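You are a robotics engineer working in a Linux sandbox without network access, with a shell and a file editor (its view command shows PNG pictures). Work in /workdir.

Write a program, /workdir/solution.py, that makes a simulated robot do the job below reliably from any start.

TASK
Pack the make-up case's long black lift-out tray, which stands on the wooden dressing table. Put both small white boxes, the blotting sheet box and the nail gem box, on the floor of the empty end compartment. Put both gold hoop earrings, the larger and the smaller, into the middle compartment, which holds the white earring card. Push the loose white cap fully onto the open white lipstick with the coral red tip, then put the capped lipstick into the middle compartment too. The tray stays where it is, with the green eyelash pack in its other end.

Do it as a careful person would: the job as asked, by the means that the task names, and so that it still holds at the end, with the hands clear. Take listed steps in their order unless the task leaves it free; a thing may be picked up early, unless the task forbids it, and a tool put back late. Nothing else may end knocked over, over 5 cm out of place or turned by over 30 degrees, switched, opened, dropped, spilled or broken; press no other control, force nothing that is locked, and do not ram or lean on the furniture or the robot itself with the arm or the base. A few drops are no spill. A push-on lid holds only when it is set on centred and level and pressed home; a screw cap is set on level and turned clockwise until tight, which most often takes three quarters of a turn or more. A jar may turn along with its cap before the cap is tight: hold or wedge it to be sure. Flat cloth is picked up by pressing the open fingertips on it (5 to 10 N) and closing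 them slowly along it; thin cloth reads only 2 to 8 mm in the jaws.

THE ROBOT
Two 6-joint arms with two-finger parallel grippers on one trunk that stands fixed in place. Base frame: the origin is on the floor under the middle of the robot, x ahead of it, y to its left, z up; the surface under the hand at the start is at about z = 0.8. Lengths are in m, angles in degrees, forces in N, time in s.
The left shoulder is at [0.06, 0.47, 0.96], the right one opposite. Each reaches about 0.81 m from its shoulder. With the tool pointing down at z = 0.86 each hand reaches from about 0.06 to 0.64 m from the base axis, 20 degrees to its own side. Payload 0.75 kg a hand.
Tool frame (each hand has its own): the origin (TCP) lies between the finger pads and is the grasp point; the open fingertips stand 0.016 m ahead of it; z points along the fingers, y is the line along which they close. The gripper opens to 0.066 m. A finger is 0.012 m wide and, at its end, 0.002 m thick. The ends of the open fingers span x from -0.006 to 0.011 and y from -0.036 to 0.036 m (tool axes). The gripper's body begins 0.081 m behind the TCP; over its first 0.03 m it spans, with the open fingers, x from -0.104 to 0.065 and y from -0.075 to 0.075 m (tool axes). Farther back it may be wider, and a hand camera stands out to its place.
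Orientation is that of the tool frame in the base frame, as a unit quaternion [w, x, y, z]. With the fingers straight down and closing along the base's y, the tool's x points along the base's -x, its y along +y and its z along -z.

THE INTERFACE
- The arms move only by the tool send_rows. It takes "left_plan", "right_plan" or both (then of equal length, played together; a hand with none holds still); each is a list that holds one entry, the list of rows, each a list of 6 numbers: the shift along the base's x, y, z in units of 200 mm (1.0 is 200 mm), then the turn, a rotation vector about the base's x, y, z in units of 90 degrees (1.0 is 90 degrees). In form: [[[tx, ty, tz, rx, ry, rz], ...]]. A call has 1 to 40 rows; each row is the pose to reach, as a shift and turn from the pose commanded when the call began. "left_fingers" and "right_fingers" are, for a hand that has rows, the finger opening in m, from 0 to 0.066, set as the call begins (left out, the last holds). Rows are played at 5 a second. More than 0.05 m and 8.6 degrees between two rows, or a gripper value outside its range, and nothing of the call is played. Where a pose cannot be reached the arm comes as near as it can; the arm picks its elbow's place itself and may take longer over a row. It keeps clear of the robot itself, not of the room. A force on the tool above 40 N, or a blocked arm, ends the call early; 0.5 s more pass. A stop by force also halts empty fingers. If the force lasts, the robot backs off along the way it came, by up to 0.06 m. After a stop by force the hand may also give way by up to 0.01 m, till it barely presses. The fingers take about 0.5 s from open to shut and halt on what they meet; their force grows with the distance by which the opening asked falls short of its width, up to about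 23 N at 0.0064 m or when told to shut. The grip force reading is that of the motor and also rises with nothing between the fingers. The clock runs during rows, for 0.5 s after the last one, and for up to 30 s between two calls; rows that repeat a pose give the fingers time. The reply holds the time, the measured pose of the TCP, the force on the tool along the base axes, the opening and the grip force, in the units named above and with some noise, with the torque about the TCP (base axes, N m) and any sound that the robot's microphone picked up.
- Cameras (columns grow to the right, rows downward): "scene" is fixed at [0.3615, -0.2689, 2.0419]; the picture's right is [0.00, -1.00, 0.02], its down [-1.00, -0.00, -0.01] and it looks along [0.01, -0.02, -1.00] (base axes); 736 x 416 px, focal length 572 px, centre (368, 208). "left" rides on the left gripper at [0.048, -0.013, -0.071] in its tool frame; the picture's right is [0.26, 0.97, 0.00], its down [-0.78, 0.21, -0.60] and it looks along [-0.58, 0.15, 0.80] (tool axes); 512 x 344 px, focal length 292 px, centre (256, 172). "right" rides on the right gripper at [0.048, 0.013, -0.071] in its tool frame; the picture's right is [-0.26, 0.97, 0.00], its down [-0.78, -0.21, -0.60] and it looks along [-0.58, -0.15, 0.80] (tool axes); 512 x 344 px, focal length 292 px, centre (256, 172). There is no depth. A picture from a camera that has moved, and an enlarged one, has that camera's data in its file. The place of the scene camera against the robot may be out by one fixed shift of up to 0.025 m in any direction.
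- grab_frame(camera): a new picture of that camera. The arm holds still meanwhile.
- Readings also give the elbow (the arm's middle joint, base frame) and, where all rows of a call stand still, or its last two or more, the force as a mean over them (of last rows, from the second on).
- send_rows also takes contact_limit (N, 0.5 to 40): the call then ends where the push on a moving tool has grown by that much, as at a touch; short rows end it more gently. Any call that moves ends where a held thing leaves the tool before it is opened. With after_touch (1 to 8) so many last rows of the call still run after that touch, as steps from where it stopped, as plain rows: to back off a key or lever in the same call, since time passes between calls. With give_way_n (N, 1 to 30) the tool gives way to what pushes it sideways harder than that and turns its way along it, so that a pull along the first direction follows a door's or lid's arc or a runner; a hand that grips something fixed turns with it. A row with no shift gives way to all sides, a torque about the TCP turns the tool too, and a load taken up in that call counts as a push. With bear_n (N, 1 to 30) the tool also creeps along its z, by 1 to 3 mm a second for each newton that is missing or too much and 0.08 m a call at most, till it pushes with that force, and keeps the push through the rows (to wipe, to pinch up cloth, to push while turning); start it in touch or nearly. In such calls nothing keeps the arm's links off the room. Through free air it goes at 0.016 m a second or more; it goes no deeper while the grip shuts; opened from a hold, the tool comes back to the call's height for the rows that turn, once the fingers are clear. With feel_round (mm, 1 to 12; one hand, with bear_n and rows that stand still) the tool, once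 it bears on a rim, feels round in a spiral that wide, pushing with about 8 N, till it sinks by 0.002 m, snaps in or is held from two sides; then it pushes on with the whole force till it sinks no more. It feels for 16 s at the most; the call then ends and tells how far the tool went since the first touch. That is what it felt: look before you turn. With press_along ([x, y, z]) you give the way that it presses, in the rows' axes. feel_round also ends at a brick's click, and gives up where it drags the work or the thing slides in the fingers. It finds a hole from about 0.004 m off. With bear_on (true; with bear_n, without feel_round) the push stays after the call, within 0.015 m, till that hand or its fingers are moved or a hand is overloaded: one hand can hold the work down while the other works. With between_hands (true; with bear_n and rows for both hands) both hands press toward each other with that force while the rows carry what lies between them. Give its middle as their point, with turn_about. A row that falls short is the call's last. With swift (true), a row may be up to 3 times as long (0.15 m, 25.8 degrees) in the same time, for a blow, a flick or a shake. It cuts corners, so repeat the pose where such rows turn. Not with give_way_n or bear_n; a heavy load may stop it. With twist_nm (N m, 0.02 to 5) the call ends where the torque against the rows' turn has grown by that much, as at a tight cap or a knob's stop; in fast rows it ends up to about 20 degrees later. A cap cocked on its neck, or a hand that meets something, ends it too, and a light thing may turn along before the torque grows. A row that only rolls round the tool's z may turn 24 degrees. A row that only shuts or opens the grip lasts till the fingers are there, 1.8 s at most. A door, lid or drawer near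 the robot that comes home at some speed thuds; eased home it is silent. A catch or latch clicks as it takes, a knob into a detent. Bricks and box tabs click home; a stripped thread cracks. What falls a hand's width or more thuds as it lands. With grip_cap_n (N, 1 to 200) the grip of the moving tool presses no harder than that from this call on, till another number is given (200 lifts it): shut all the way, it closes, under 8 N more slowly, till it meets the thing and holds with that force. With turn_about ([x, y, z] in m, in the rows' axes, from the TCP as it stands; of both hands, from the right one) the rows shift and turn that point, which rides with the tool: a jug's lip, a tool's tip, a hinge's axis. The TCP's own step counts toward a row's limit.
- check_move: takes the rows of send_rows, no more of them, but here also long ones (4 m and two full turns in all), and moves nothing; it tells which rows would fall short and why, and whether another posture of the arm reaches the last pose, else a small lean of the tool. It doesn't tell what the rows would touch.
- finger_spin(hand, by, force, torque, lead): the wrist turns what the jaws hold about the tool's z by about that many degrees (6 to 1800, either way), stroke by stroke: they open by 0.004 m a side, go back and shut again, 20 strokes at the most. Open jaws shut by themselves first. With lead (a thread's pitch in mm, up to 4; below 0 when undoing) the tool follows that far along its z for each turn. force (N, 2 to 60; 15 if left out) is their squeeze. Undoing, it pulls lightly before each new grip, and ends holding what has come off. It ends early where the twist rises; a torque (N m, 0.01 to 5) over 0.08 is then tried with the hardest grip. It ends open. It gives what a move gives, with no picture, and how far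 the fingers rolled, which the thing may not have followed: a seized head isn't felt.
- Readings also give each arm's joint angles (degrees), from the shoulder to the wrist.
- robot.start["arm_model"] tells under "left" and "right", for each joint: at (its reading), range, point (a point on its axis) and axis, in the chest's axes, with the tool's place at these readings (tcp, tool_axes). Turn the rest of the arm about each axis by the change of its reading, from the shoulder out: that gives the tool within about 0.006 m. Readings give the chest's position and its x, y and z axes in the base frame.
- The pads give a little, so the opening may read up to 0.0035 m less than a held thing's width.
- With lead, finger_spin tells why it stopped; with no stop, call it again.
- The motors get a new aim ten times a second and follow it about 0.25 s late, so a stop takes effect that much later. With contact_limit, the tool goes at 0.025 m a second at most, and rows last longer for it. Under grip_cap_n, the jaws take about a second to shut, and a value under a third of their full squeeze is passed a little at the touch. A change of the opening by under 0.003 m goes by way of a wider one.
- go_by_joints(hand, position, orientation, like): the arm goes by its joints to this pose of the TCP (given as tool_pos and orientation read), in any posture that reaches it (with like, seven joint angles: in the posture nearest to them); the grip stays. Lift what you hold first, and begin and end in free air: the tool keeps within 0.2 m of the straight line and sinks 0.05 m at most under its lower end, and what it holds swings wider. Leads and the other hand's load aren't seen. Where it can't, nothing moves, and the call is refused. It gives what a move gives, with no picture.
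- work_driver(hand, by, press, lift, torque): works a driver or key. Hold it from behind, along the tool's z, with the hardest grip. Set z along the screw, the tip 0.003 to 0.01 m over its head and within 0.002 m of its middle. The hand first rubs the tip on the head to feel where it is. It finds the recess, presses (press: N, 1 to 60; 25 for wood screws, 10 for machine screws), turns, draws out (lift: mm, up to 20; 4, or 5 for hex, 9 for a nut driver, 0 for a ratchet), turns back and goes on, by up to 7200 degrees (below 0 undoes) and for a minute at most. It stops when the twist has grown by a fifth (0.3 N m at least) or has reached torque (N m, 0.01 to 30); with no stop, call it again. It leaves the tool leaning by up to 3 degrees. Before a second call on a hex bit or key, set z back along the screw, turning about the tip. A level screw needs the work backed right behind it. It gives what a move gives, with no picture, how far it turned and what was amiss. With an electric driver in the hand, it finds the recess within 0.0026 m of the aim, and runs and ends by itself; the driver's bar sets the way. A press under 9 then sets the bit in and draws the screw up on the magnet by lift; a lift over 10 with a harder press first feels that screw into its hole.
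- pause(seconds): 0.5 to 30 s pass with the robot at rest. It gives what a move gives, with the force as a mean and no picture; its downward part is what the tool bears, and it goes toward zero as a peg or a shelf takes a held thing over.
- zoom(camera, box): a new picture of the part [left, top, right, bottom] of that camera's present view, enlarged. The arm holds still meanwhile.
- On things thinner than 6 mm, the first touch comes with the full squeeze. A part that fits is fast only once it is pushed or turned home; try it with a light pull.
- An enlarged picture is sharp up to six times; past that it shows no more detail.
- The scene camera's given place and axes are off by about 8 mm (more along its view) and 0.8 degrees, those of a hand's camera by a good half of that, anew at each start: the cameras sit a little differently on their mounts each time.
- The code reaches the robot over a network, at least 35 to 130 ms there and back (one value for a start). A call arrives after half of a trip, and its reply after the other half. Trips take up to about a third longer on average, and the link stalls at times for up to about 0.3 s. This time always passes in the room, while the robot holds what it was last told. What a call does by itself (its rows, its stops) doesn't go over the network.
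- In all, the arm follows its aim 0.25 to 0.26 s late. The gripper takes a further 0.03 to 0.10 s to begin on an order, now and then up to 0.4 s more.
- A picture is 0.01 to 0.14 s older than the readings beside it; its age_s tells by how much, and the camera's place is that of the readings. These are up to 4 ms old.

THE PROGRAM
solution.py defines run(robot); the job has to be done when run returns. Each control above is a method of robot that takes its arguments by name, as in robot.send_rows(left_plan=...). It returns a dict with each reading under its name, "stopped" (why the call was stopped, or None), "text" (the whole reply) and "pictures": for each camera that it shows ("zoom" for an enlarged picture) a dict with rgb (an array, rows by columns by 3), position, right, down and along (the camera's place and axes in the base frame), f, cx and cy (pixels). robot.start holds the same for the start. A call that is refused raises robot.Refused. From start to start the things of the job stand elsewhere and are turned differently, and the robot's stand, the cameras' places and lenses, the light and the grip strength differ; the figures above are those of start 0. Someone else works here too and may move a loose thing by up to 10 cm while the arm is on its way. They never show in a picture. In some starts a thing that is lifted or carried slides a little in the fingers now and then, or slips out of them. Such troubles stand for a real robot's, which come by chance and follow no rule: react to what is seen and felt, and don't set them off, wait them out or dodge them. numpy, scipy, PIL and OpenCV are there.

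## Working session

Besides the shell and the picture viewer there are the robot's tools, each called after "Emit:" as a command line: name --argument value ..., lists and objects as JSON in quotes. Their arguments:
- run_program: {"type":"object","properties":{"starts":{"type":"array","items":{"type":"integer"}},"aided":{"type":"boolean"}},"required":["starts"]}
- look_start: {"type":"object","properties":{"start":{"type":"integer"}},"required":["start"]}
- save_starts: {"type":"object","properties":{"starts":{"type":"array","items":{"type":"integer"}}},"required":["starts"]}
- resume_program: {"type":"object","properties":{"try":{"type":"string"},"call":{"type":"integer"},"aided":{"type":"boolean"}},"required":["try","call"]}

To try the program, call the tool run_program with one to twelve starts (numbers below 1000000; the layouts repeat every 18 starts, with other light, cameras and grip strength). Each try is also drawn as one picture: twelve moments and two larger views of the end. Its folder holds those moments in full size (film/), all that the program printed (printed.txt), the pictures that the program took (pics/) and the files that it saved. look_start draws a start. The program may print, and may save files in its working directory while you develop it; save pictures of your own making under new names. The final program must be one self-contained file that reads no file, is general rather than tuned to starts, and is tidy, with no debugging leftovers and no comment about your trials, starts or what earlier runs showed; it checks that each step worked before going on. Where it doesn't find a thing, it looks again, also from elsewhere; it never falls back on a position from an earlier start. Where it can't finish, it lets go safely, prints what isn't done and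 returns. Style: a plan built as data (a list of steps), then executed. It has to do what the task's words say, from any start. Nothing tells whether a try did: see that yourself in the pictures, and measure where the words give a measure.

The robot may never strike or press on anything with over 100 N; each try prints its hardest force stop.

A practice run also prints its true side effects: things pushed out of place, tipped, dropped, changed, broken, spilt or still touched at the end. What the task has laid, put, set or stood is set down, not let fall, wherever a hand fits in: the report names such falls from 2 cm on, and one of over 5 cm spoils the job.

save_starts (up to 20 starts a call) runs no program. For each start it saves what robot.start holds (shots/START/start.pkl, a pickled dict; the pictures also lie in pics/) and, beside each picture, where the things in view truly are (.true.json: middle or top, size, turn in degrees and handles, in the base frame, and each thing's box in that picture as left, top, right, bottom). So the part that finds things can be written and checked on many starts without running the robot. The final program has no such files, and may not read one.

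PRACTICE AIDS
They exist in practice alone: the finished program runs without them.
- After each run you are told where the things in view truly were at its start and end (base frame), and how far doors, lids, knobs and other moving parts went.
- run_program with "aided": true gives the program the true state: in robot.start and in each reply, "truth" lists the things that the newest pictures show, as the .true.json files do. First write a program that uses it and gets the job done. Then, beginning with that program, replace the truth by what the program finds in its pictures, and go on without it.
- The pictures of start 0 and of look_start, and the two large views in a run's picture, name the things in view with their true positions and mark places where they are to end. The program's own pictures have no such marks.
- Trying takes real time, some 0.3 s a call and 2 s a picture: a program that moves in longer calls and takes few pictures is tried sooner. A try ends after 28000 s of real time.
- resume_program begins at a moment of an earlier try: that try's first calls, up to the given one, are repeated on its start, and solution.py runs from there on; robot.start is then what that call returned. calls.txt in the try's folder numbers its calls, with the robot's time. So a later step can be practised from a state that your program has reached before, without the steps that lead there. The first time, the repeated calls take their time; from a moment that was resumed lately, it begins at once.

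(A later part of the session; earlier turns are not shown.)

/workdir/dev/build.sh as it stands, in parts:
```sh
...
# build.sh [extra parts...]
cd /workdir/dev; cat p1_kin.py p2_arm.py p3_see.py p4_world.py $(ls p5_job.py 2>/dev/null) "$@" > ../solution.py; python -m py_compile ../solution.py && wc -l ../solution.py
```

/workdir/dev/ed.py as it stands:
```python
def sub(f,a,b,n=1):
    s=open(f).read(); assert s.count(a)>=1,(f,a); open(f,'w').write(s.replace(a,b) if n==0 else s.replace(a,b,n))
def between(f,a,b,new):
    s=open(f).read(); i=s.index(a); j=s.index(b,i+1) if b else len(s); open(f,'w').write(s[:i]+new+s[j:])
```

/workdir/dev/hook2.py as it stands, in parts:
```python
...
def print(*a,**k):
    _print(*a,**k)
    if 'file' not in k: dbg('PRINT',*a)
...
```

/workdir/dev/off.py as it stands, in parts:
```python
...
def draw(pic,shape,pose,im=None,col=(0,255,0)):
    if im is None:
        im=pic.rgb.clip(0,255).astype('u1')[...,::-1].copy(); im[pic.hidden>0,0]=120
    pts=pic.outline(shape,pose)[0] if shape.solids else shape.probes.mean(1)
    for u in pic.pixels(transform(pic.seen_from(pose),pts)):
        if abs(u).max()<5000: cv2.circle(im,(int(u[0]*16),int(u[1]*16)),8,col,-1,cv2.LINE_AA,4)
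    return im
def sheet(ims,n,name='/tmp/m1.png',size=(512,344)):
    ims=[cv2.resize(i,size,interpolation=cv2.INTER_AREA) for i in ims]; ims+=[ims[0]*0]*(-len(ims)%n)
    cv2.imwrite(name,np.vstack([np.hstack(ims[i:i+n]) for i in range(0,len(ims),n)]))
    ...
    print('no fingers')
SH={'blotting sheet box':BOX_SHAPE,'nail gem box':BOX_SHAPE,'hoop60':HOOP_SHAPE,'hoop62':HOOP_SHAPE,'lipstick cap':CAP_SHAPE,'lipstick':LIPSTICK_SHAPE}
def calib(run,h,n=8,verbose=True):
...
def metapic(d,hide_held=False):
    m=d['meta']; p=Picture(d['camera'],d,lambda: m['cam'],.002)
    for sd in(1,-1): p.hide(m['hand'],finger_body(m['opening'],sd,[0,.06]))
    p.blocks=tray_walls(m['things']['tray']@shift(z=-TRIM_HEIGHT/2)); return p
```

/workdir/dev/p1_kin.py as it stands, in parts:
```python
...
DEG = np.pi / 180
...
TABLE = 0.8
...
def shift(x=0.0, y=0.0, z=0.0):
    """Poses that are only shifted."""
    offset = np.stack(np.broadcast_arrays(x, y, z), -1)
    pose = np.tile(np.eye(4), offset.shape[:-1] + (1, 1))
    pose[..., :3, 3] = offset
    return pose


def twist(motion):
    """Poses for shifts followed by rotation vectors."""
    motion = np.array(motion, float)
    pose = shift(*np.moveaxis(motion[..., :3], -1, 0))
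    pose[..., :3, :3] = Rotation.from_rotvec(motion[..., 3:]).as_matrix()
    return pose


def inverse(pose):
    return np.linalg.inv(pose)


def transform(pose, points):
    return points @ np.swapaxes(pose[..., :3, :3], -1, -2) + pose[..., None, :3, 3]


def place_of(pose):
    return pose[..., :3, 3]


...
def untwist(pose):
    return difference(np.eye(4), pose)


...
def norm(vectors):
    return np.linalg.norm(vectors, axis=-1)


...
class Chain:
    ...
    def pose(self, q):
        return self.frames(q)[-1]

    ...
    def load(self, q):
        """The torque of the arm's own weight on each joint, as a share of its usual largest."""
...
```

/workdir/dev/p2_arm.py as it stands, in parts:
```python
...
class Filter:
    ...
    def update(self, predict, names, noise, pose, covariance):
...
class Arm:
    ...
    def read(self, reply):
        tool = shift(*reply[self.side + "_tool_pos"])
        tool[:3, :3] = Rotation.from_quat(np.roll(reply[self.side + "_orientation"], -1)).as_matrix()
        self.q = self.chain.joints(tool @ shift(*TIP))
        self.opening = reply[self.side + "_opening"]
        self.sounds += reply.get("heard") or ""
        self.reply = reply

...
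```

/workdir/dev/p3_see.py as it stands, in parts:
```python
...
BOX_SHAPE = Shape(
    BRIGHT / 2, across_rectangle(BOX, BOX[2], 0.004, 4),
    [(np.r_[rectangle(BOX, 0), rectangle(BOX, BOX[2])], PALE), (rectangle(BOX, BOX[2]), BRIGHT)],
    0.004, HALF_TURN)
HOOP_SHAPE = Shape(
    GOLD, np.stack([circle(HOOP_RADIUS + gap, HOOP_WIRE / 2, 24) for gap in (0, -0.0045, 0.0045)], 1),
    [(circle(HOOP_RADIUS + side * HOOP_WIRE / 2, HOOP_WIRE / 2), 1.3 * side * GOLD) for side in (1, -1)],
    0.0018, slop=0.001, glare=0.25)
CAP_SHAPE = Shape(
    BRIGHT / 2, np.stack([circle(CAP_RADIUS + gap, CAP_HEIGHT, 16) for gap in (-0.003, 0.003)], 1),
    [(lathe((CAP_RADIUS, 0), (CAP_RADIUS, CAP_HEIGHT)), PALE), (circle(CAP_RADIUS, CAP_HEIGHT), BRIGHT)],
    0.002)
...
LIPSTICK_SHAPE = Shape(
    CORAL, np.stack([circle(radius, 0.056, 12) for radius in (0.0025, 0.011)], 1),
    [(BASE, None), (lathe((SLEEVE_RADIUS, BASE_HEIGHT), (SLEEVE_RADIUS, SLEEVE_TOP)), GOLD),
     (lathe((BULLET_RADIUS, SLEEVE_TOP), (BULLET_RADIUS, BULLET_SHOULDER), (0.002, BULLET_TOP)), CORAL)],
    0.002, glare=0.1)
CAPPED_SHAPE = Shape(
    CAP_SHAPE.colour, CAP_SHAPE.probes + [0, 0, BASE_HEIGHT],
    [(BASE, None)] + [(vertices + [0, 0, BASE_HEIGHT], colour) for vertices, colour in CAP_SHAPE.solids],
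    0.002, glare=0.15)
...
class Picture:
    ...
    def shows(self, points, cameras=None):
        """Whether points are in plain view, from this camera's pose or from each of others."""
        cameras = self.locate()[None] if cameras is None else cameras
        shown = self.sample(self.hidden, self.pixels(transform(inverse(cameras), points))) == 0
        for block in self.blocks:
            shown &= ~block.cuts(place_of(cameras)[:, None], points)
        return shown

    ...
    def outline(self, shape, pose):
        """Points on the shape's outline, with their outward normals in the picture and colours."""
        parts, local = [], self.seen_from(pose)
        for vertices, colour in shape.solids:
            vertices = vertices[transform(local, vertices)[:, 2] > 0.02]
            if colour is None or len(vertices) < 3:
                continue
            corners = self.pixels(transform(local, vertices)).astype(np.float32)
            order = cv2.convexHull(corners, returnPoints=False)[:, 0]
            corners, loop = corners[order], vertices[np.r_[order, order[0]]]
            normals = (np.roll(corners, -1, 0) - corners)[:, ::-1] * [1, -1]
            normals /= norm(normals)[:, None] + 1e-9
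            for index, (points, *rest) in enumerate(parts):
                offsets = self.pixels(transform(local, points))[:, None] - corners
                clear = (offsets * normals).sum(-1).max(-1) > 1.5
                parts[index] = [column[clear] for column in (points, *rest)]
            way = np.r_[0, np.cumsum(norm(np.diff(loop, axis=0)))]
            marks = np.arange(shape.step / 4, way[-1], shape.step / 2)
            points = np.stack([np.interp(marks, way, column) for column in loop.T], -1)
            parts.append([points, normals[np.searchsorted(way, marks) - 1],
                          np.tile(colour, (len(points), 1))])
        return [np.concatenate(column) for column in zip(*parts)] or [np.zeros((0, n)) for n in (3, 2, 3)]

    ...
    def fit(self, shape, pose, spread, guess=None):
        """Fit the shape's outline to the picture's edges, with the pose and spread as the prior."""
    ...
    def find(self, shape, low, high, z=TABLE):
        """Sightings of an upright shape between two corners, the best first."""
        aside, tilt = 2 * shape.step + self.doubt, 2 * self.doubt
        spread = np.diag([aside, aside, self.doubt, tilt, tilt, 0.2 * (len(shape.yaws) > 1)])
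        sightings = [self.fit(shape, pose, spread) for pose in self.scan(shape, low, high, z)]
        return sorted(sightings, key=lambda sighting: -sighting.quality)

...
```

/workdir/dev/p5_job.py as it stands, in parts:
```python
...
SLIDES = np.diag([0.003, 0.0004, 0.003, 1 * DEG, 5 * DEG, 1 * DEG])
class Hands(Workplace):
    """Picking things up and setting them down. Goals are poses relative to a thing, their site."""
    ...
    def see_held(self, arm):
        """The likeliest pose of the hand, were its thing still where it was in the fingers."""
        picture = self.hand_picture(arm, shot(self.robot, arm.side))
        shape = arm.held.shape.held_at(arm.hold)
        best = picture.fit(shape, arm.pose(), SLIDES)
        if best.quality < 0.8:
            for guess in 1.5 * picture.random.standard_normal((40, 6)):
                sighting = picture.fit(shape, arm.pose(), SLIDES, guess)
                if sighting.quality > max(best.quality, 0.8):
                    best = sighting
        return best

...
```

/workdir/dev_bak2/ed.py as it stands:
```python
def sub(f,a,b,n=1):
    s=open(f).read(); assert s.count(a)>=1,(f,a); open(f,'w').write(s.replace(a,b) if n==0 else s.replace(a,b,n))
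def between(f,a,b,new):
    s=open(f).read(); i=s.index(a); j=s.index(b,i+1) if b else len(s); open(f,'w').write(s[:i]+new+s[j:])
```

View /tmp/s.png

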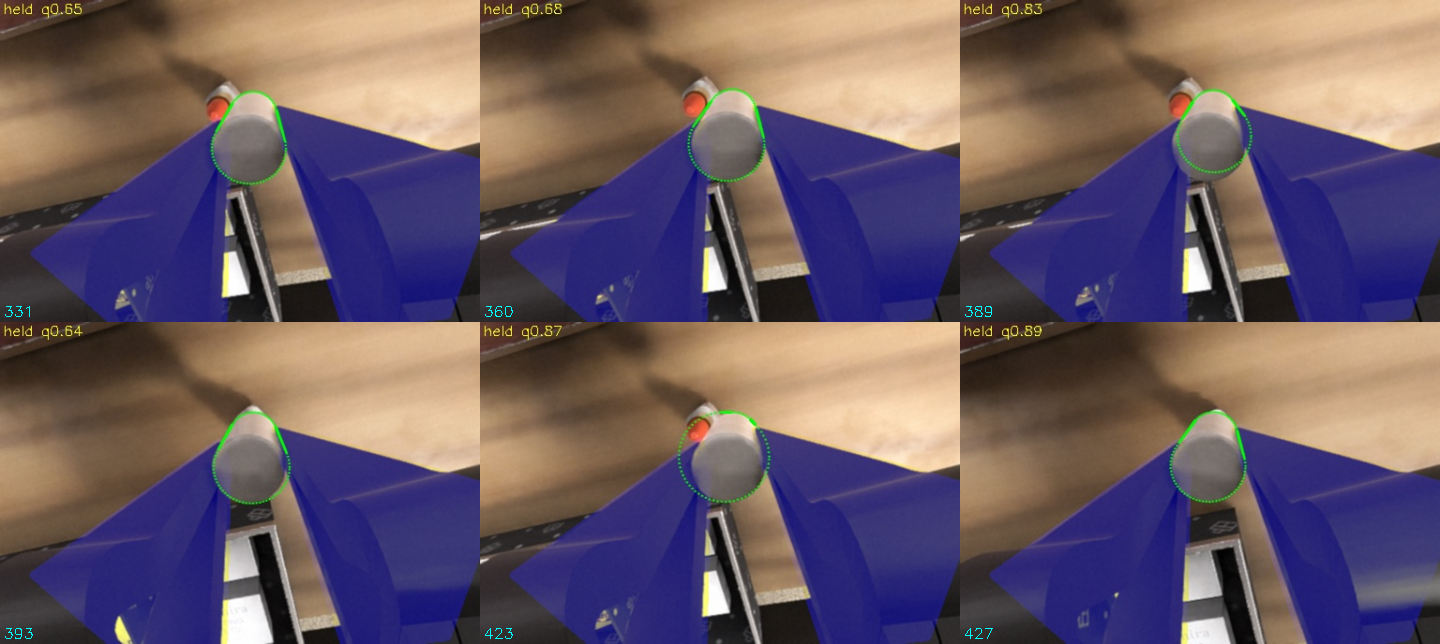

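```bash
cd /workdir/dev; cat > mkset.py <<'E'
"""collect logged hand pictures (jpg + meta) from runs into one light data set"""
import pickle,sys,glob,os
out=[]
for run in sorted(glob.glob('/workdir/runs/'+sys.argv[1])):
    L=pickle.load(open(run+'/log.pkl','rb'))
    for i,(n,k,r) in enumerate(L):
        if n in('grab_frame','zoom') and 'meta' in k:
            d=dict(list(r['pictures'].values())[0]); d.update(camera=k['camera'],meta=k['meta'],run=os.path.basename(run),call=i,zoom=n=='zoom',truth=r.get('truth')); out.append(d)
pickle.dump(out,open(sys.argv[2],'wb')); print(len(out))
E
python mkset.py '015_*' /tmp/set15.pkl; ls -la /tmp/set15.pkl
cat > t_held.py <<'E'
from off import *
exec(open('p5_job.py').read())
D=[d for f in sys.argv[1:] for d in pickle.load(open(f,'rb')) if d['meta']['held']=='cap' and not d['zoom']]
rng=np.random.default_rng(1)
class A: pass
def run(d,hold):
    m=d['meta']; pic=metapic(d); a=A(); a.side='left'; a.hold=hold; a.pose=lambda: m['hand']; a.held=A(); a.held.shape=CAP_SHAPE
    h=Hands.__new__(Hands); h.robot=None; h.hand_picture=lambda *a,**k: pic; globals()['shot']=lambda *a: None
    s=h.see_held(a); return s,inverse(m['hand'])@s.pose@hold
def mouth(a,b): 
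    e=untwist(inverse(a)@b); return norm(e[:2])*1e3,abs(e[2])*1e3,norm(e[3:5])/DEG
rows=[]; first={}
for d in D:
    if d['run']=='015_start10': continue
    d['rgb']=cv2.imdecode(d['rgb'],1)[...,::-1].copy(); hold=d['meta']['hold']
    if d['run']=='015_start16': hold=first.setdefault(d['run'],hold)
    s,h=run(d,hold); line='%s %d nominal %.2f/%.2f err %.1f %.1f %.1f |'%(d['run'],d['call'],s.matched,s.in_view,*mouth(hold,h))
    for i in range(6):
        slide=twist([rng.normal(0,.0015),0,rng.uniform(-.008,0),0,rng.normal(0,7*DEG),0])
        s,h=run(d,slide@hold); e=mouth(hold,h); rows.append((s.matched,*e,mouth(hold,slide@hold)[0])); line+=' %.2f:%.1f'%(s.matched,e[0])
    print(line)
R=np.array(rows)
for thr in(.5,.6,.7,.8): ok=R[:,0]>thr; print(thr,'accepted',ok.mean().round(2),'bad>1.5mm',(R[ok,1]>1.5).mean().round(3),'bad>2.5',(R[ok,1]>2.5).mean().round(3),'median',np.median(R[ok,1]).round(2),'unfixed',np.median(R[:,4]).round(1))
E
python t_held.py /tmp/set15.pkl
```

```text
725
-rw-r--r-- 1 agent agent 50503781 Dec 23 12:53 /tmp/set15.pkl
015_start12 235 nominal 1.00/0.47 err 0.2 0.4 0.3 | 1.00:0.2 1.00:0.2 1.00:0.2 1.00:0.2 1.00:0.2 1.00:0.2
015_start12 239 nominal 1.00/0.47 err 0.1 0.0 0.1 | 1.00:0.1 1.00:0.1 1.00:0.1 1.00:0.1 1.00:0.1 1.00:0.1
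015_start13 216 nominal 0.97/0.49 err 0.5 0.6 0.8 | 0.96:0.4 0.97:0.4 0.97:0.5 0.97:0.4 0.97:0.4 0.97:0.5
015_start13 220 nominal 0.99/0.49 err 0.2 0.3 0.5 | 1.00:0.1 0.99:0.2 1.00:0.2 0.93:0.3 0.99:0.3 1.00:0.2
015_start15 219 nominal 1.00/0.44 err 0.6 0.2 0.6 | 1.00:0.5 1.00:0.5 1.00:0.5 1.00:0.4 1.00:0.5 0.93:0.5
015_start15 223 nominal 1.00/0.44 err 0.0 0.0 0.1 | 1.00:0.1 1.00:0.2 1.00:0.1 1.00:0.1 1.00:0.0 1.00:0.2
015_start16 331 nominal 0.87/0.47 err 0.6 2.0 0.3 | 0.75:0.2 0.78:0.3 0.76:0.2 0.64:0.9 0.12:4.0 0.75:0.3
015_start16 360 nominal 0.69/0.45 err 1.4 1.0 0.3 | 0.00:5.5 0.55:2.2 0.66:1.3 0.63:1.7 0.30:0.1 0.55:2.0
015_start16 389 nominal 0.91/0.48 err 0.8 0.3 0.5 | 0.91:0.8 0.92:0.8 0.91:0.8 0.68:1.4 0.92:0.8 0.92:0.8
015_start16 393 nominal 0.76/0.44 err 0.9 0.9 1.5 | 0.55:1.6 0.76:1.0 0.56:1.1 0.59:1.6 0.77:0.8 0.52:1.5
015_start16 423 nominal 0.85/0.51 err 0.8 0.7 0.3 | 0.88:0.8 0.89:0.8 0.90:0.8 0.85:0.9 0.88:0.8 0.88:0.8
015_start16 427 nominal 0.92/0.45 err 0.9 1.2 0.9 | 0.92:0.9 0.92:0.9 0.94:0.9 0.92:0.9 0.90:0.9 0.94:0.9
015_start17 296 nominal 1.00/0.47 err 0.2 0.6 0.6 | 1.00:0.2 1.00:0.2 1.00:0.2 0.97:0.2 1.00:0.2 1.00:0.2
015_start17 300 nominal 1.00/0.48 err 0.1 0.2 0.3 | 1.00:0.1 1.00:0.1 1.00:0.0 1.00:0.0 0.99:0.1 0.99:0.1
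015_start2 235 nominal 0.65/0.47 err 0.1 0.0 1.3 | 0.52:0.5 0.49:0.6 0.55:0.4 0.57:0.4 0.55:0.3 0.62:0.2
015_start2 265 nominal 0.97/0.47 err 0.2 1.0 0.5 | 0.92:0.2 0.97:0.1 0.97:0.1 0.97:0.2 0.97:0.2 0.97:0.1
015_start2 269 nominal 0.97/0.47 err 0.0 0.5 0.5 | 0.99:0.0 0.99:0.0 0.99:0.0 0.99:0.0 0.99:0.0 0.97:0.1
015_start3 239 nominal 1.00/0.46 err 0.3 0.9 0.7 | 1.00:0.3 1.00:0.3 1.00:0.3 1.00:0.3 1.00:0.3 1.00:0.3
015_start3 243 nominal 1.00/0.46 err 0.1 0.2 0.0 | 1.00:0.1 1.00:0.0 1.00:0.0 1.00:0.0 1.00:0.1 1.00:0.0
015_start4 252 nominal 0.94/0.48 err 0.3 1.0 0.5 | 0.86:0.2 0.94:0.3 0.94:0.2 0.96:0.3 0.94:0.3 0.90:0.2
015_start4 256 nominal 1.00/0.47 err 0.1 0.5 0.4 | 1.00:0.0 1.00:0.0 1.00:0.1 0.99:0.0 0.99:0.1 1.00:0.1
015_start5 214 nominal 0.99/0.46 err 0.4 0.9 1.3 | 1.00:0.3 0.99:0.3 0.99:0.3 0.99:0.4 1.00:0.4 0.99:0.3
015_start5 218 nominal 1.00/0.46 err 0.1 0.0 0.2 | 1.00:0.1 1.00:0.1 1.00:0.1 1.00:0.1 1.00:0.1 1.00:0.1
015_start6 285 nominal 0.93/0.43 err 0.5 0.6 0.3 | 0.96:0.6 0.89:0.7 0.95:0.6 0.95:0.8 0.96:0.5 0.93:0.6
015_start6 287 nominal 0.93/0.43 err 0.6 0.1 0.4 | 0.93:11.0 0.95:0.6 0.92:0.6 0.87:0.5 0.92:0.6 0.87:7.1
015_start6 295 nominal 0.48/0.46 err 0.7 5.8 2.5 | 0.37:0.6 0.94:17.5 0.26:1.4 0.23:0.8 0.44:0.6 0.37:0.6
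015_start6 298 nominal 0.99/0.43 err 0.6 0.4 0.4 | 0.99:0.6 0.99:0.6 0.99:0.6 0.89:2.1 0.99:0.6 0.28:10.9
015_start6 301 nominal 0.97/0.42 err 0.6 0.9 0.5 | 0.97:0.7 0.84:0.9 0.97:0.6 0.99:0.7 0.96:0.7 0.85:13.1
015_start6 304 nominal 0.86/0.50 err 0.8 4.9 1.6 | 0.54:1.0 0.60:1.2 0.87:0.8 0.89:0.8 0.88:0.8 0.82:0.8
015_start6 306 nominal 1.00/0.42 err 0.6 0.3 0.4 | 1.00:0.7 1.00:0.6 1.00:0.7 1.00:0.7 0.87:0.6 1.00:0.6
015_start6 309 nominal 0.88/0.43 err 0.7 0.2 0.4 | 0.57:1.6 0.81:1.9 0.86:1.9 0.90:2.1 0.24:6.4 0.83:1.9
015_start6 313 nominal 0.94/0.43 err 0.1 0.3 0.2 | 0.95:0.0 0.94:0.1 0.94:0.1 0.94:0.1 0.94:0.1 0.96:0.1
015_start9 273 nominal 1.00/0.47 err 0.2 0.7 0.3 | 1.00:0.2 1.00:0.2 1.00:0.2 1.00:0.2 1.00:0.3 1.00:0.3
015_start9 277 nominal 1.00/0.47 err 0.0 0.1 0.2 | 1.00:0.0 1.00:0.0 1.00:0.1 1.00:0.0 1.00:0.0 1.00:0.1
0.5 accepted 0.95 bad>1.5mm 0.083 bad>2.5 0.021 median 0.29 unfixed 2.0
0.6 accepted 0.88 bad>1.5mm 0.056 bad>2.5 0.022 median 0.26 unfixed 2.0
0.7 accepted 0.86 bad>1.5mm 0.051 bad>2.5 0.023 median 0.26 unfixed 2.0
0.8 accepted 0.83 bad>1.5mm 0.053 bad>2.5 0.024 median 0.26 unfixed 2.0
```

```bash
cd /workdir/dev; cp p3_see.py /tmp/p3_old.py; python - <<'E'
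from ed import *
sub('p3_see.py','''            way = np.r_[0, np.cumsum(norm(np.diff(loop, axis=0)))]
            marks = np.arange(shape.step / 4, way[-1], shape.step / 2)
''','''            way = np.r_[0, np.cumsum(lengths)] * norm(transform(local, vertices).mean(0)) / self.focal
            marks = np.arange(shape.step / 4, way[-1], shape.step / 2)
''')
sub('p3_see.py','''            normals /= norm(normals)[:, None] + 1e-9
''','''            lengths = norm(normals) + 1e-9
            normals /= lengths[:, None]
''')
sub('p5_job.py','''        if best.quality < 0.8:
            for guess in 1.5 * picture.random.standard_normal((40, 6)):
                sighting = picture.fit(shape, arm.pose(), SLIDES, guess)
                if sighting.quality > max(best.quality, 0.8):
                    best = sighting
        return best''','''        if best.matched < 0.85:
            guesses = 1.5 * picture.random.standard_normal((40, 6))
            best = max([best] + [picture.fit(shape, arm.pose(), SLIDES, guess) for guess in guesses],
                       key=lambda one: one.matched * (one.in_view > 0.25)
                       - 0.01 * np.sum((untwist(inverse(arm.pose()) @ one.pose) / SLIDES.diagonal()) ** 2))
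        return best''')
E
python t_held.py /tmp/set15.pkl | cut -c1-130
```

```text
015_start12 235 nominal 1.00/0.55 err 0.2 0.4 0.3 | 1.00:0.2 1.00:0.2 1.00:0.2 1.00:0.2 1.00:0.2 1.00:0.2
015_start12 239 nominal 1.00/0.55 err 0.1 0.0 0.1 | 1.00:0.1 1.00:0.1 1.00:0.0 1.00:0.1 1.00:0.2 0.96:0.2
015_start13 216 nominal 0.97/0.56 err 0.5 0.6 0.9 | 0.97:0.4 0.95:0.4 0.98:0.5 0.95:0.4 0.98:0.4 0.97:0.5
015_start13 220 nominal 1.00/0.57 err 0.1 0.0 0.2 | 1.00:0.1 0.98:0.2 1.00:0.2 0.89:0.3 1.00:0.2 0.98:0.2
015_start15 219 nominal 1.00/0.54 err 0.6 0.2 0.6 | 1.00:0.5 1.00:0.5 1.00:0.5 1.00:0.4 1.00:0.5 1.00:0.4
015_start15 223 nominal 1.00/0.54 err 0.0 0.1 0.1 | 1.00:0.1 1.00:0.2 1.00:0.2 1.00:0.1 1.00:0.0 1.00:0.2
015_start16 331 nominal 0.79/0.50 err 0.2 0.5 0.8 | 0.75:0.4 0.79:0.3 0.80:0.4 0.75:0.3 0.52:1.1 0.75:0.3
015_start16 360 nominal 0.75/0.51 err 1.2 1.6 0.7 | 0.70:1.3 0.73:1.2 0.75:1.2 0.75:1.2 0.70:1.3 0.70:1.4
015_start16 389 nominal 0.87/0.49 err 0.8 0.9 0.6 | 0.85:0.8 0.89:0.8 0.89:0.8 0.87:0.8 0.85:0.8 0.84:0.7
015_start16 393 nominal 0.71/0.52 err 1.1 1.8 2.3 | 0.69:1.1 0.73:1.2 0.70:1.4 0.68:0.9 0.73:1.1 0.68:1.0
015_start16 423 nominal 0.86/0.52 err 0.7 0.6 0.8 | 0.79:0.8 0.83:0.8 0.82:0.7 0.81:0.8 0.86:0.8 0.83:0.7
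015_start16 427 nominal 0.90/0.52 err 0.9 1.0 0.8 | 0.92:0.9 0.92:0.9 0.89:0.9 0.90:0.9 0.90:0.9 0.92:0.9
015_start17 296 nominal 1.00/0.55 err 0.2 0.6 0.6 | 1.00:0.2 1.00:0.3 0.98:0.3 0.95:0.3 1.00:0.2 1.00:0.3
015_start17 300 nominal 1.00/0.56 err 0.1 0.3 0.3 | 1.00:0.1 1.00:0.1 1.00:0.1 1.00:0.1 0.98:0.1 1.00:0.1
015_start2 235 nominal 0.59/0.53 err 0.1 0.3 1.0 | 0.57:0.3 0.60:0.2 0.57:0.4 0.58:0.6 0.61:0.3 0.57:0.4
015_start2 265 nominal 0.96/0.55 err 0.2 1.0 0.5 | 0.96:0.0 0.95:0.1 0.88:0.5 0.96:0.1 0.95:0.1 0.95:0.1
015_start2 269 nominal 0.98/0.55 err 0.0 0.5 0.5 | 0.96:0.0 0.98:0.0 0.96:0.1 0.98:0.1 0.98:0.0 0.95:0.1
015_start3 239 nominal 1.00/0.54 err 0.3 0.8 0.6 | 1.00:0.3 1.00:0.3 1.00:0.4 1.00:0.4 1.00:0.3 1.00:0.4
015_start3 243 nominal 1.00/0.54 err 0.1 0.3 0.1 | 1.00:0.1 1.00:0.1 1.00:0.0 1.00:0.1 1.00:0.1 1.00:0.0
015_start4 252 nominal 0.94/0.56 err 0.3 1.1 0.6 | 0.95:0.2 0.95:0.3 0.87:0.2 0.94:0.3 0.87:0.1 0.89:0.2
015_start4 256 nominal 1.00/0.55 err 0.1 0.5 0.3 | 1.00:0.1 1.00:0.1 1.00:0.1 1.00:0.1 1.00:0.1 1.00:0.1
015_start5 214 nominal 1.00/0.54 err 0.5 1.1 1.1 | 1.00:0.3 0.97:0.4 0.97:0.3 1.00:0.4 1.00:0.4 0.97:0.3
015_start5 218 nominal 1.00/0.55 err 0.0 0.2 0.4 | 1.00:0.0 0.98:0.1 1.00:0.0 1.00:0.1 1.00:0.2 1.00:0.0
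015_start6 285 nominal 0.89/0.49 err 0.5 1.0 0.1 | 0.94:0.5 0.88:0.6 0.94:0.6 0.94:0.6 0.94:0.5 0.94:0.6
015_start6 287 nominal 0.90/0.51 err 0.5 0.1 0.2 | 0.90:0.5 0.90:0.5 0.88:0.5 0.90:0.5 0.90:0.5 0.92:0.5
015_start6 295 nominal 0.70/0.51 err 1.7 2.7 1.2 | 0.67:0.6 0.72:3.7 0.66:0.6 0.65:0.4 0.67:0.4 0.72:0.0
015_start6 298 nominal 0.98/0.51 err 0.5 0.2 0.4 | 0.98:0.5 0.98:0.6 0.98:0.5 0.98:0.6 0.98:0.6 1.00:0.6
015_start6 301 nominal 0.98/0.49 err 0.6 0.9 0.5 | 0.98:0.7 0.93:0.7 0.98:0.6 0.98:0.7 0.98:0.6 0.98:0.6
015_start6 304 nominal 0.87/0.50 err 0.6 2.0 0.2 | 0.93:0.6 0.93:0.6 0.89:0.6 0.87:0.8 0.96:0.7 0.91:0.6
015_start6 306 nominal 1.00/0.51 err 0.6 0.0 0.5 | 1.00:0.6 1.00:0.6 1.00:0.7 1.00:0.7 1.00:0.7 1.00:0.6
015_start6 309 nominal 0.90/0.51 err 0.7 0.5 0.3 | 0.90:0.7 0.90:0.7 0.90:0.7 0.90:0.7 0.87:0.7 0.90:0.8
015_start6 313 nominal 0.92/0.51 err 0.1 0.4 0.3 | 0.92:0.1 0.92:0.1 0.91:0.1 0.94:0.1 0.94:0.1 0.92:0.1
015_start9 273 nominal 1.00/0.55 err 0.2 0.7 0.3 | 1.00:0.3 1.00:0.2 1.00:0.3 1.00:0.2 1.00:0.3 1.00:0.3
015_start9 277 nominal 0.98/0.55 err 0.0 0.2 0.1 | 0.98:0.0 1.00:0.0 0.98:0.1 0.98:0.0 0.98:0.0 0.98:0.2
0.5 accepted 1.0 bad>1.5mm 0.005 bad>2.5 0.005 median 0.35 unfixed 2.0
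0.6 accepted 0.97 bad>1.5mm 0.005 bad>2.5 0.005 median 0.33 unfixed 2.0
0.7 accepted 0.93 bad>1.5mm 0.005 bad>2.5 0.005 median 0.32 unfixed 2.0
0.8 accepted 0.85 bad>1.5mm 0.0 bad>2.5 0.0 median 0.28 unfixed 2.0
```

```bash
cd /workdir/dev; cat > t_reg.py <<'E'
"""true and false sighting qualities over logged hand pictures: t_reg.py set.pkl every"""
from off import *
import collections
D=[d for d in pickle.load(open(sys.argv[1],'rb')) if not d['zoom'] and not d['meta']['held'] and d['call']>35][::int(sys.argv[2])]
KIND={'box':(BOX_SHAPE,('blotting sheet box','nail gem box')),'hoop':(HOOP_SHAPE,('hoop60','hoop62')),'cap':(CAP_SHAPE,('lipstick cap',)),'lip':(LIPSTICK_SHAPE,('lipstick',)),'capped':(CAPPED_SHAPE,('lipstick cap',))}
res=collections.defaultdict(list)
for d in D:
    d['rgb']=cv2.imdecode(d['rgb'],1)[...,::-1].copy(); m=d['meta']
    if 'tray' not in m['things']: continue
    pic=metapic(d); c=m['cam']; mid=place_of(c)+c[:3,2]*(TABLE-c[2,3])/c[2,2]; T=m['truth']
    capped='lipstick cap' in T and T['lipstick cap']['centre'][2]>.84
    for k,(sh,names) in KIND.items():
        tr=[np.array(T[n]['centre']) for n in names if n in T]
        if k in('cap','lip') and capped or k=='capped' and not capped: tr=[]
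        S=pic.find(sh,mid[:2]-.14,mid[:2]+.14,TABLE+.0015)
        for t in tr:
            pts=transform(shift(t[0],t[1],TABLE),sh.vertices)
            if norm(t[:2]-mid[:2])<.12 and pic.shows(pts)[0].mean()>.9: res[k,'true'].append((max([s.quality for s in S if norm(s.pose[:2,3]-t[:2])<.015]+[0]),d['run'],d['call']))
        f=[(s.quality,d['run'],d['call'],(s.pose[:2,3]*1e3).round().tolist()) for s in S if all(norm(s.pose[:2,3]-t[:2])>.015 for t in tr)]
        if f: res[k,'false'].append(max(f))
for k in KIND:
    t=sorted(res[k,'true']); f=sorted(res[k,'false'])[::-1]
    print(k,'true n=%d'%len(t),np.percentile([x[0] for x in t] or [0],[0,5,10,25,50]),[(round(x[0],2),x[1][9:],x[2]) for x in t[:4]])
    print(k,'false n=%d'%len(f),np.percentile([x[0] for x in f],[100,99,95,90,50]),[(round(x[0],2),x[1][9:],x[2],x[3]) for x in f[:5]])
E
(time python t_reg.py /tmp/set15.pkl 3 > /tmp/new.txt) 2>&1 | grep real &
mkdir -p /tmp/olddev; cp *.py /tmp/olddev/; cp /tmp/p3_old.py /tmp/olddev/p3_see.py; sed -i 's#/workdir/dev#/tmp/olddev#g' /tmp/olddev/off.py; (cd /tmp/olddev; python t_reg.py /tmp/set15.pkl 3 > /tmp/old.txt); wait; echo OLD; sed 's/np.float64//g' /tmp/old.txt; echo NEW; sed 's/np.float64//g' /tmp/new.txt
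```

```text
real	2m19.776s
OLD
box true n=48 [0.65 0.79 0.82 0.85 0.92] [((0.65), '2', 110), ((0.69), '17', 187), ((0.77), '12', 52), ((0.81), '6', 204)]
box false n=168 [0.81 0.75 0.68 0.63 0.38] [((0.81), '9', 127, [285.0, -56.0]), ((0.76), '2', 110, [344.0, 38.0]), ((0.75), '4', 88, [381.0, -33.0]), ((0.74), '9', 101, [335.0, 77.0]), ((0.74), '15', 95, [346.0, 54.0])]
hoop true n=52 [0.56 0.76 0.82 0.9  1.  ] [((0.56), '13', 63), ((0.63), '17', 72), ((0.72), '16', 47), ((0.78), '17', 224)]
hoop false n=16 [0.53 0.52 0.5  0.49 0.4 ] [((0.53), '6', 145, [536.0, 206.0]), ((0.49), '6', 65, [533.0, 202.0]), ((0.49), '17', 103, [517.0, 152.0]), ((0.48), '6', 51, [531.0, 206.0]), ((0.44), '2', 296, [372.0, 77.0])]
cap true n=20 [0.   0.81 0.86 0.92 0.97] [(0, '3', 75), ((0.85), '9', 59), ((0.86), '9', 259), ((0.89), '3', 117)]
cap false n=168 [0.65 0.63 0.53 0.5  0.33] [((0.65), '10', 404, [442.0, 60.0]), ((0.64), '9', 259, [259.0, -208.0]), ((0.62), '13', 204, [410.0, -249.0]), ((0.6), '4', 177, [403.0, -121.0]), ((0.59), '3', 225, [262.0, -44.0])]
lip true n=20 [0.54 0.72 0.91 1.01 1.03] [((0.54), '4', 56), ((0.73), '5', 202), ((0.93), '2', 248), ((0.99), '4', 236)]
lip false n=168 [0.44 0.42 0.4  0.36 0.17] [((0.44), '16', 54, [377.0, -251.0]), ((0.43), '6', 175, [400.0, -251.0]), ((0.42), '5', 60, [280.0, -382.0]), ((0.42), '3', 225, [396.0, -261.0]), ((0.41), '9', 59, [327.0, -343.0])]
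capped true n=4 [0.88 0.89 0.89 0.92 0.98] [((0.88), '6', 338), ((0.93), '2', 296), ((1.03), '3', 268), ((1.03), '4', 282)]
capped false n=168 [1.08 0.97 0.91 0.69 0.37] [((1.08), '3', 225, [325.0, -146.0]), ((0.97), '16', 409, [260.0, -304.0]), ((0.97), '16', 375, [260.0, -304.0]), ((0.97), '16', 346, [261.0, -304.0]), ((0.96), '3', 67, [322.0, -144.0])]
NEW
box true n=48 [0.7  0.8  0.83 0.87 0.95] [((0.7), '17', 187), ((0.7), '2', 110), ((0.8), '12', 52), ((0.81), '15', 63)]
box false n=168 [0.86 0.76 0.65 0.62 0.38] [((0.86), '9', 127, [285.0, -57.0]), ((0.77), '15', 95, [346.0, 54.0]), ((0.76), '4', 88, [381.0, -33.0]), ((0.75), '2', 110, [344.0, 38.0]), ((0.71), '12', 111, [404.0, -76.0])]
hoop true n=52 [0.56 0.73 0.81 0.9  1.  ] [((0.56), '13', 63), ((0.65), '17', 72), ((0.7), '16', 47), ((0.76), '17', 224)]
hoop false n=16 [0.56 0.56 0.54 0.52 0.43] [((0.56), '6', 145, [536.0, 206.0]), ((0.53), '17', 103, [518.0, 152.0]), ((0.51), '6', 51, [531.0, 206.0]), ((0.46), '17', 112, [529.0, 152.0]), ((0.46), '6', 65, [533.0, 202.0])]
cap true n=20 [0.   0.81 0.86 0.9  0.96] [(0, '3', 75), ((0.85), '9', 259), ((0.87), '9', 59), ((0.88), '3', 117)]
cap false n=168 [0.63 0.6  0.54 0.5  0.34] [((0.63), '9', 59, [384.0, -210.0]), ((0.62), '4', 177, [403.0, -121.0]), ((0.59), '13', 204, [411.0, -248.0]), ((0.59), '9', 259, [393.0, -209.0]), ((0.58), '2', 110, [314.0, 200.0])]
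lip true n=20 [0.49 0.61 0.92 1.   1.03] [((0.49), '4', 56), ((0.61), '5', 202), ((0.96), '2', 248), ((0.98), '4', 236)]
lip false n=168 [0.48 0.44 0.4  0.35 0.16] [((0.48), '16', 54, [377.0, -251.0]), ((0.44), '9', 51, [377.0, -515.0]), ((0.44), '6', 175, [400.0, -251.0]), ((0.43), '9', 59, [328.0, -344.0]), ((0.43), '5', 60, [281.0, -382.0])]
capped true n=4 [0.75 0.77 0.79 0.84 0.93] [((0.75), '6', 338), ((0.87), '2', 296), ((0.99), '4', 282), ((1.07), '3', 268)]
capped false n=168 [0.87 0.86 0.72 0.57 0.36] [((0.87), '16', 375, [258.0, -305.0]), ((0.86), '3', 117, [329.0, -123.0]), ((0.86), '16', 346, [260.0, -304.0]), ((0.85), '16', 409, [258.0, -305.0]), ((0.84), '16', 317, [259.0, -302.0])]
```

```bash
cd /workdir/dev; cat > t_show.py <<'E'
"""t_show.py set shape run:call:x:y ..."""
from off import *
D={(d['run'].split('start')[1],d['call']):d for d in pickle.load(open(sys.argv[1],'rb'))}; ims=[]
for a in sys.argv[2:]:
    sh,r,c,x,y=a.split(':'); sh=eval(sh+'_SHAPE'); d=dict(D[r,int(c)]); d['rgb']=cv2.imdecode(d['rgb'],1)[...,::-1].copy(); pic=metapic(d); p=np.array([float(x),float(y)])/1e3
    S=pic.find(sh,p-.02,p+.02,TABLE+.0015); im=draw(pic,sh,S[0].pose) if S else d['rgb'][...,::-1].copy()
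    cv2.putText(im,a+(' %.2f/%.2f'%(S[0].matched,S[0].in_view) if S else ''),(3,14),0,.5,(0,255,255),1); ims.append(im)
sheet(ims,3,'/tmp/s.png',(480,322))
E
python t_show.py /tmp/set15.pkl BOX:9:127:285:-57 BOX:15:95:346:54 BOX:4:88:381:-33 BOX:12:111:404:-76 CAP:9:59:384:-210 CAP:3:75:325:-146
```

```text
(no output)
```

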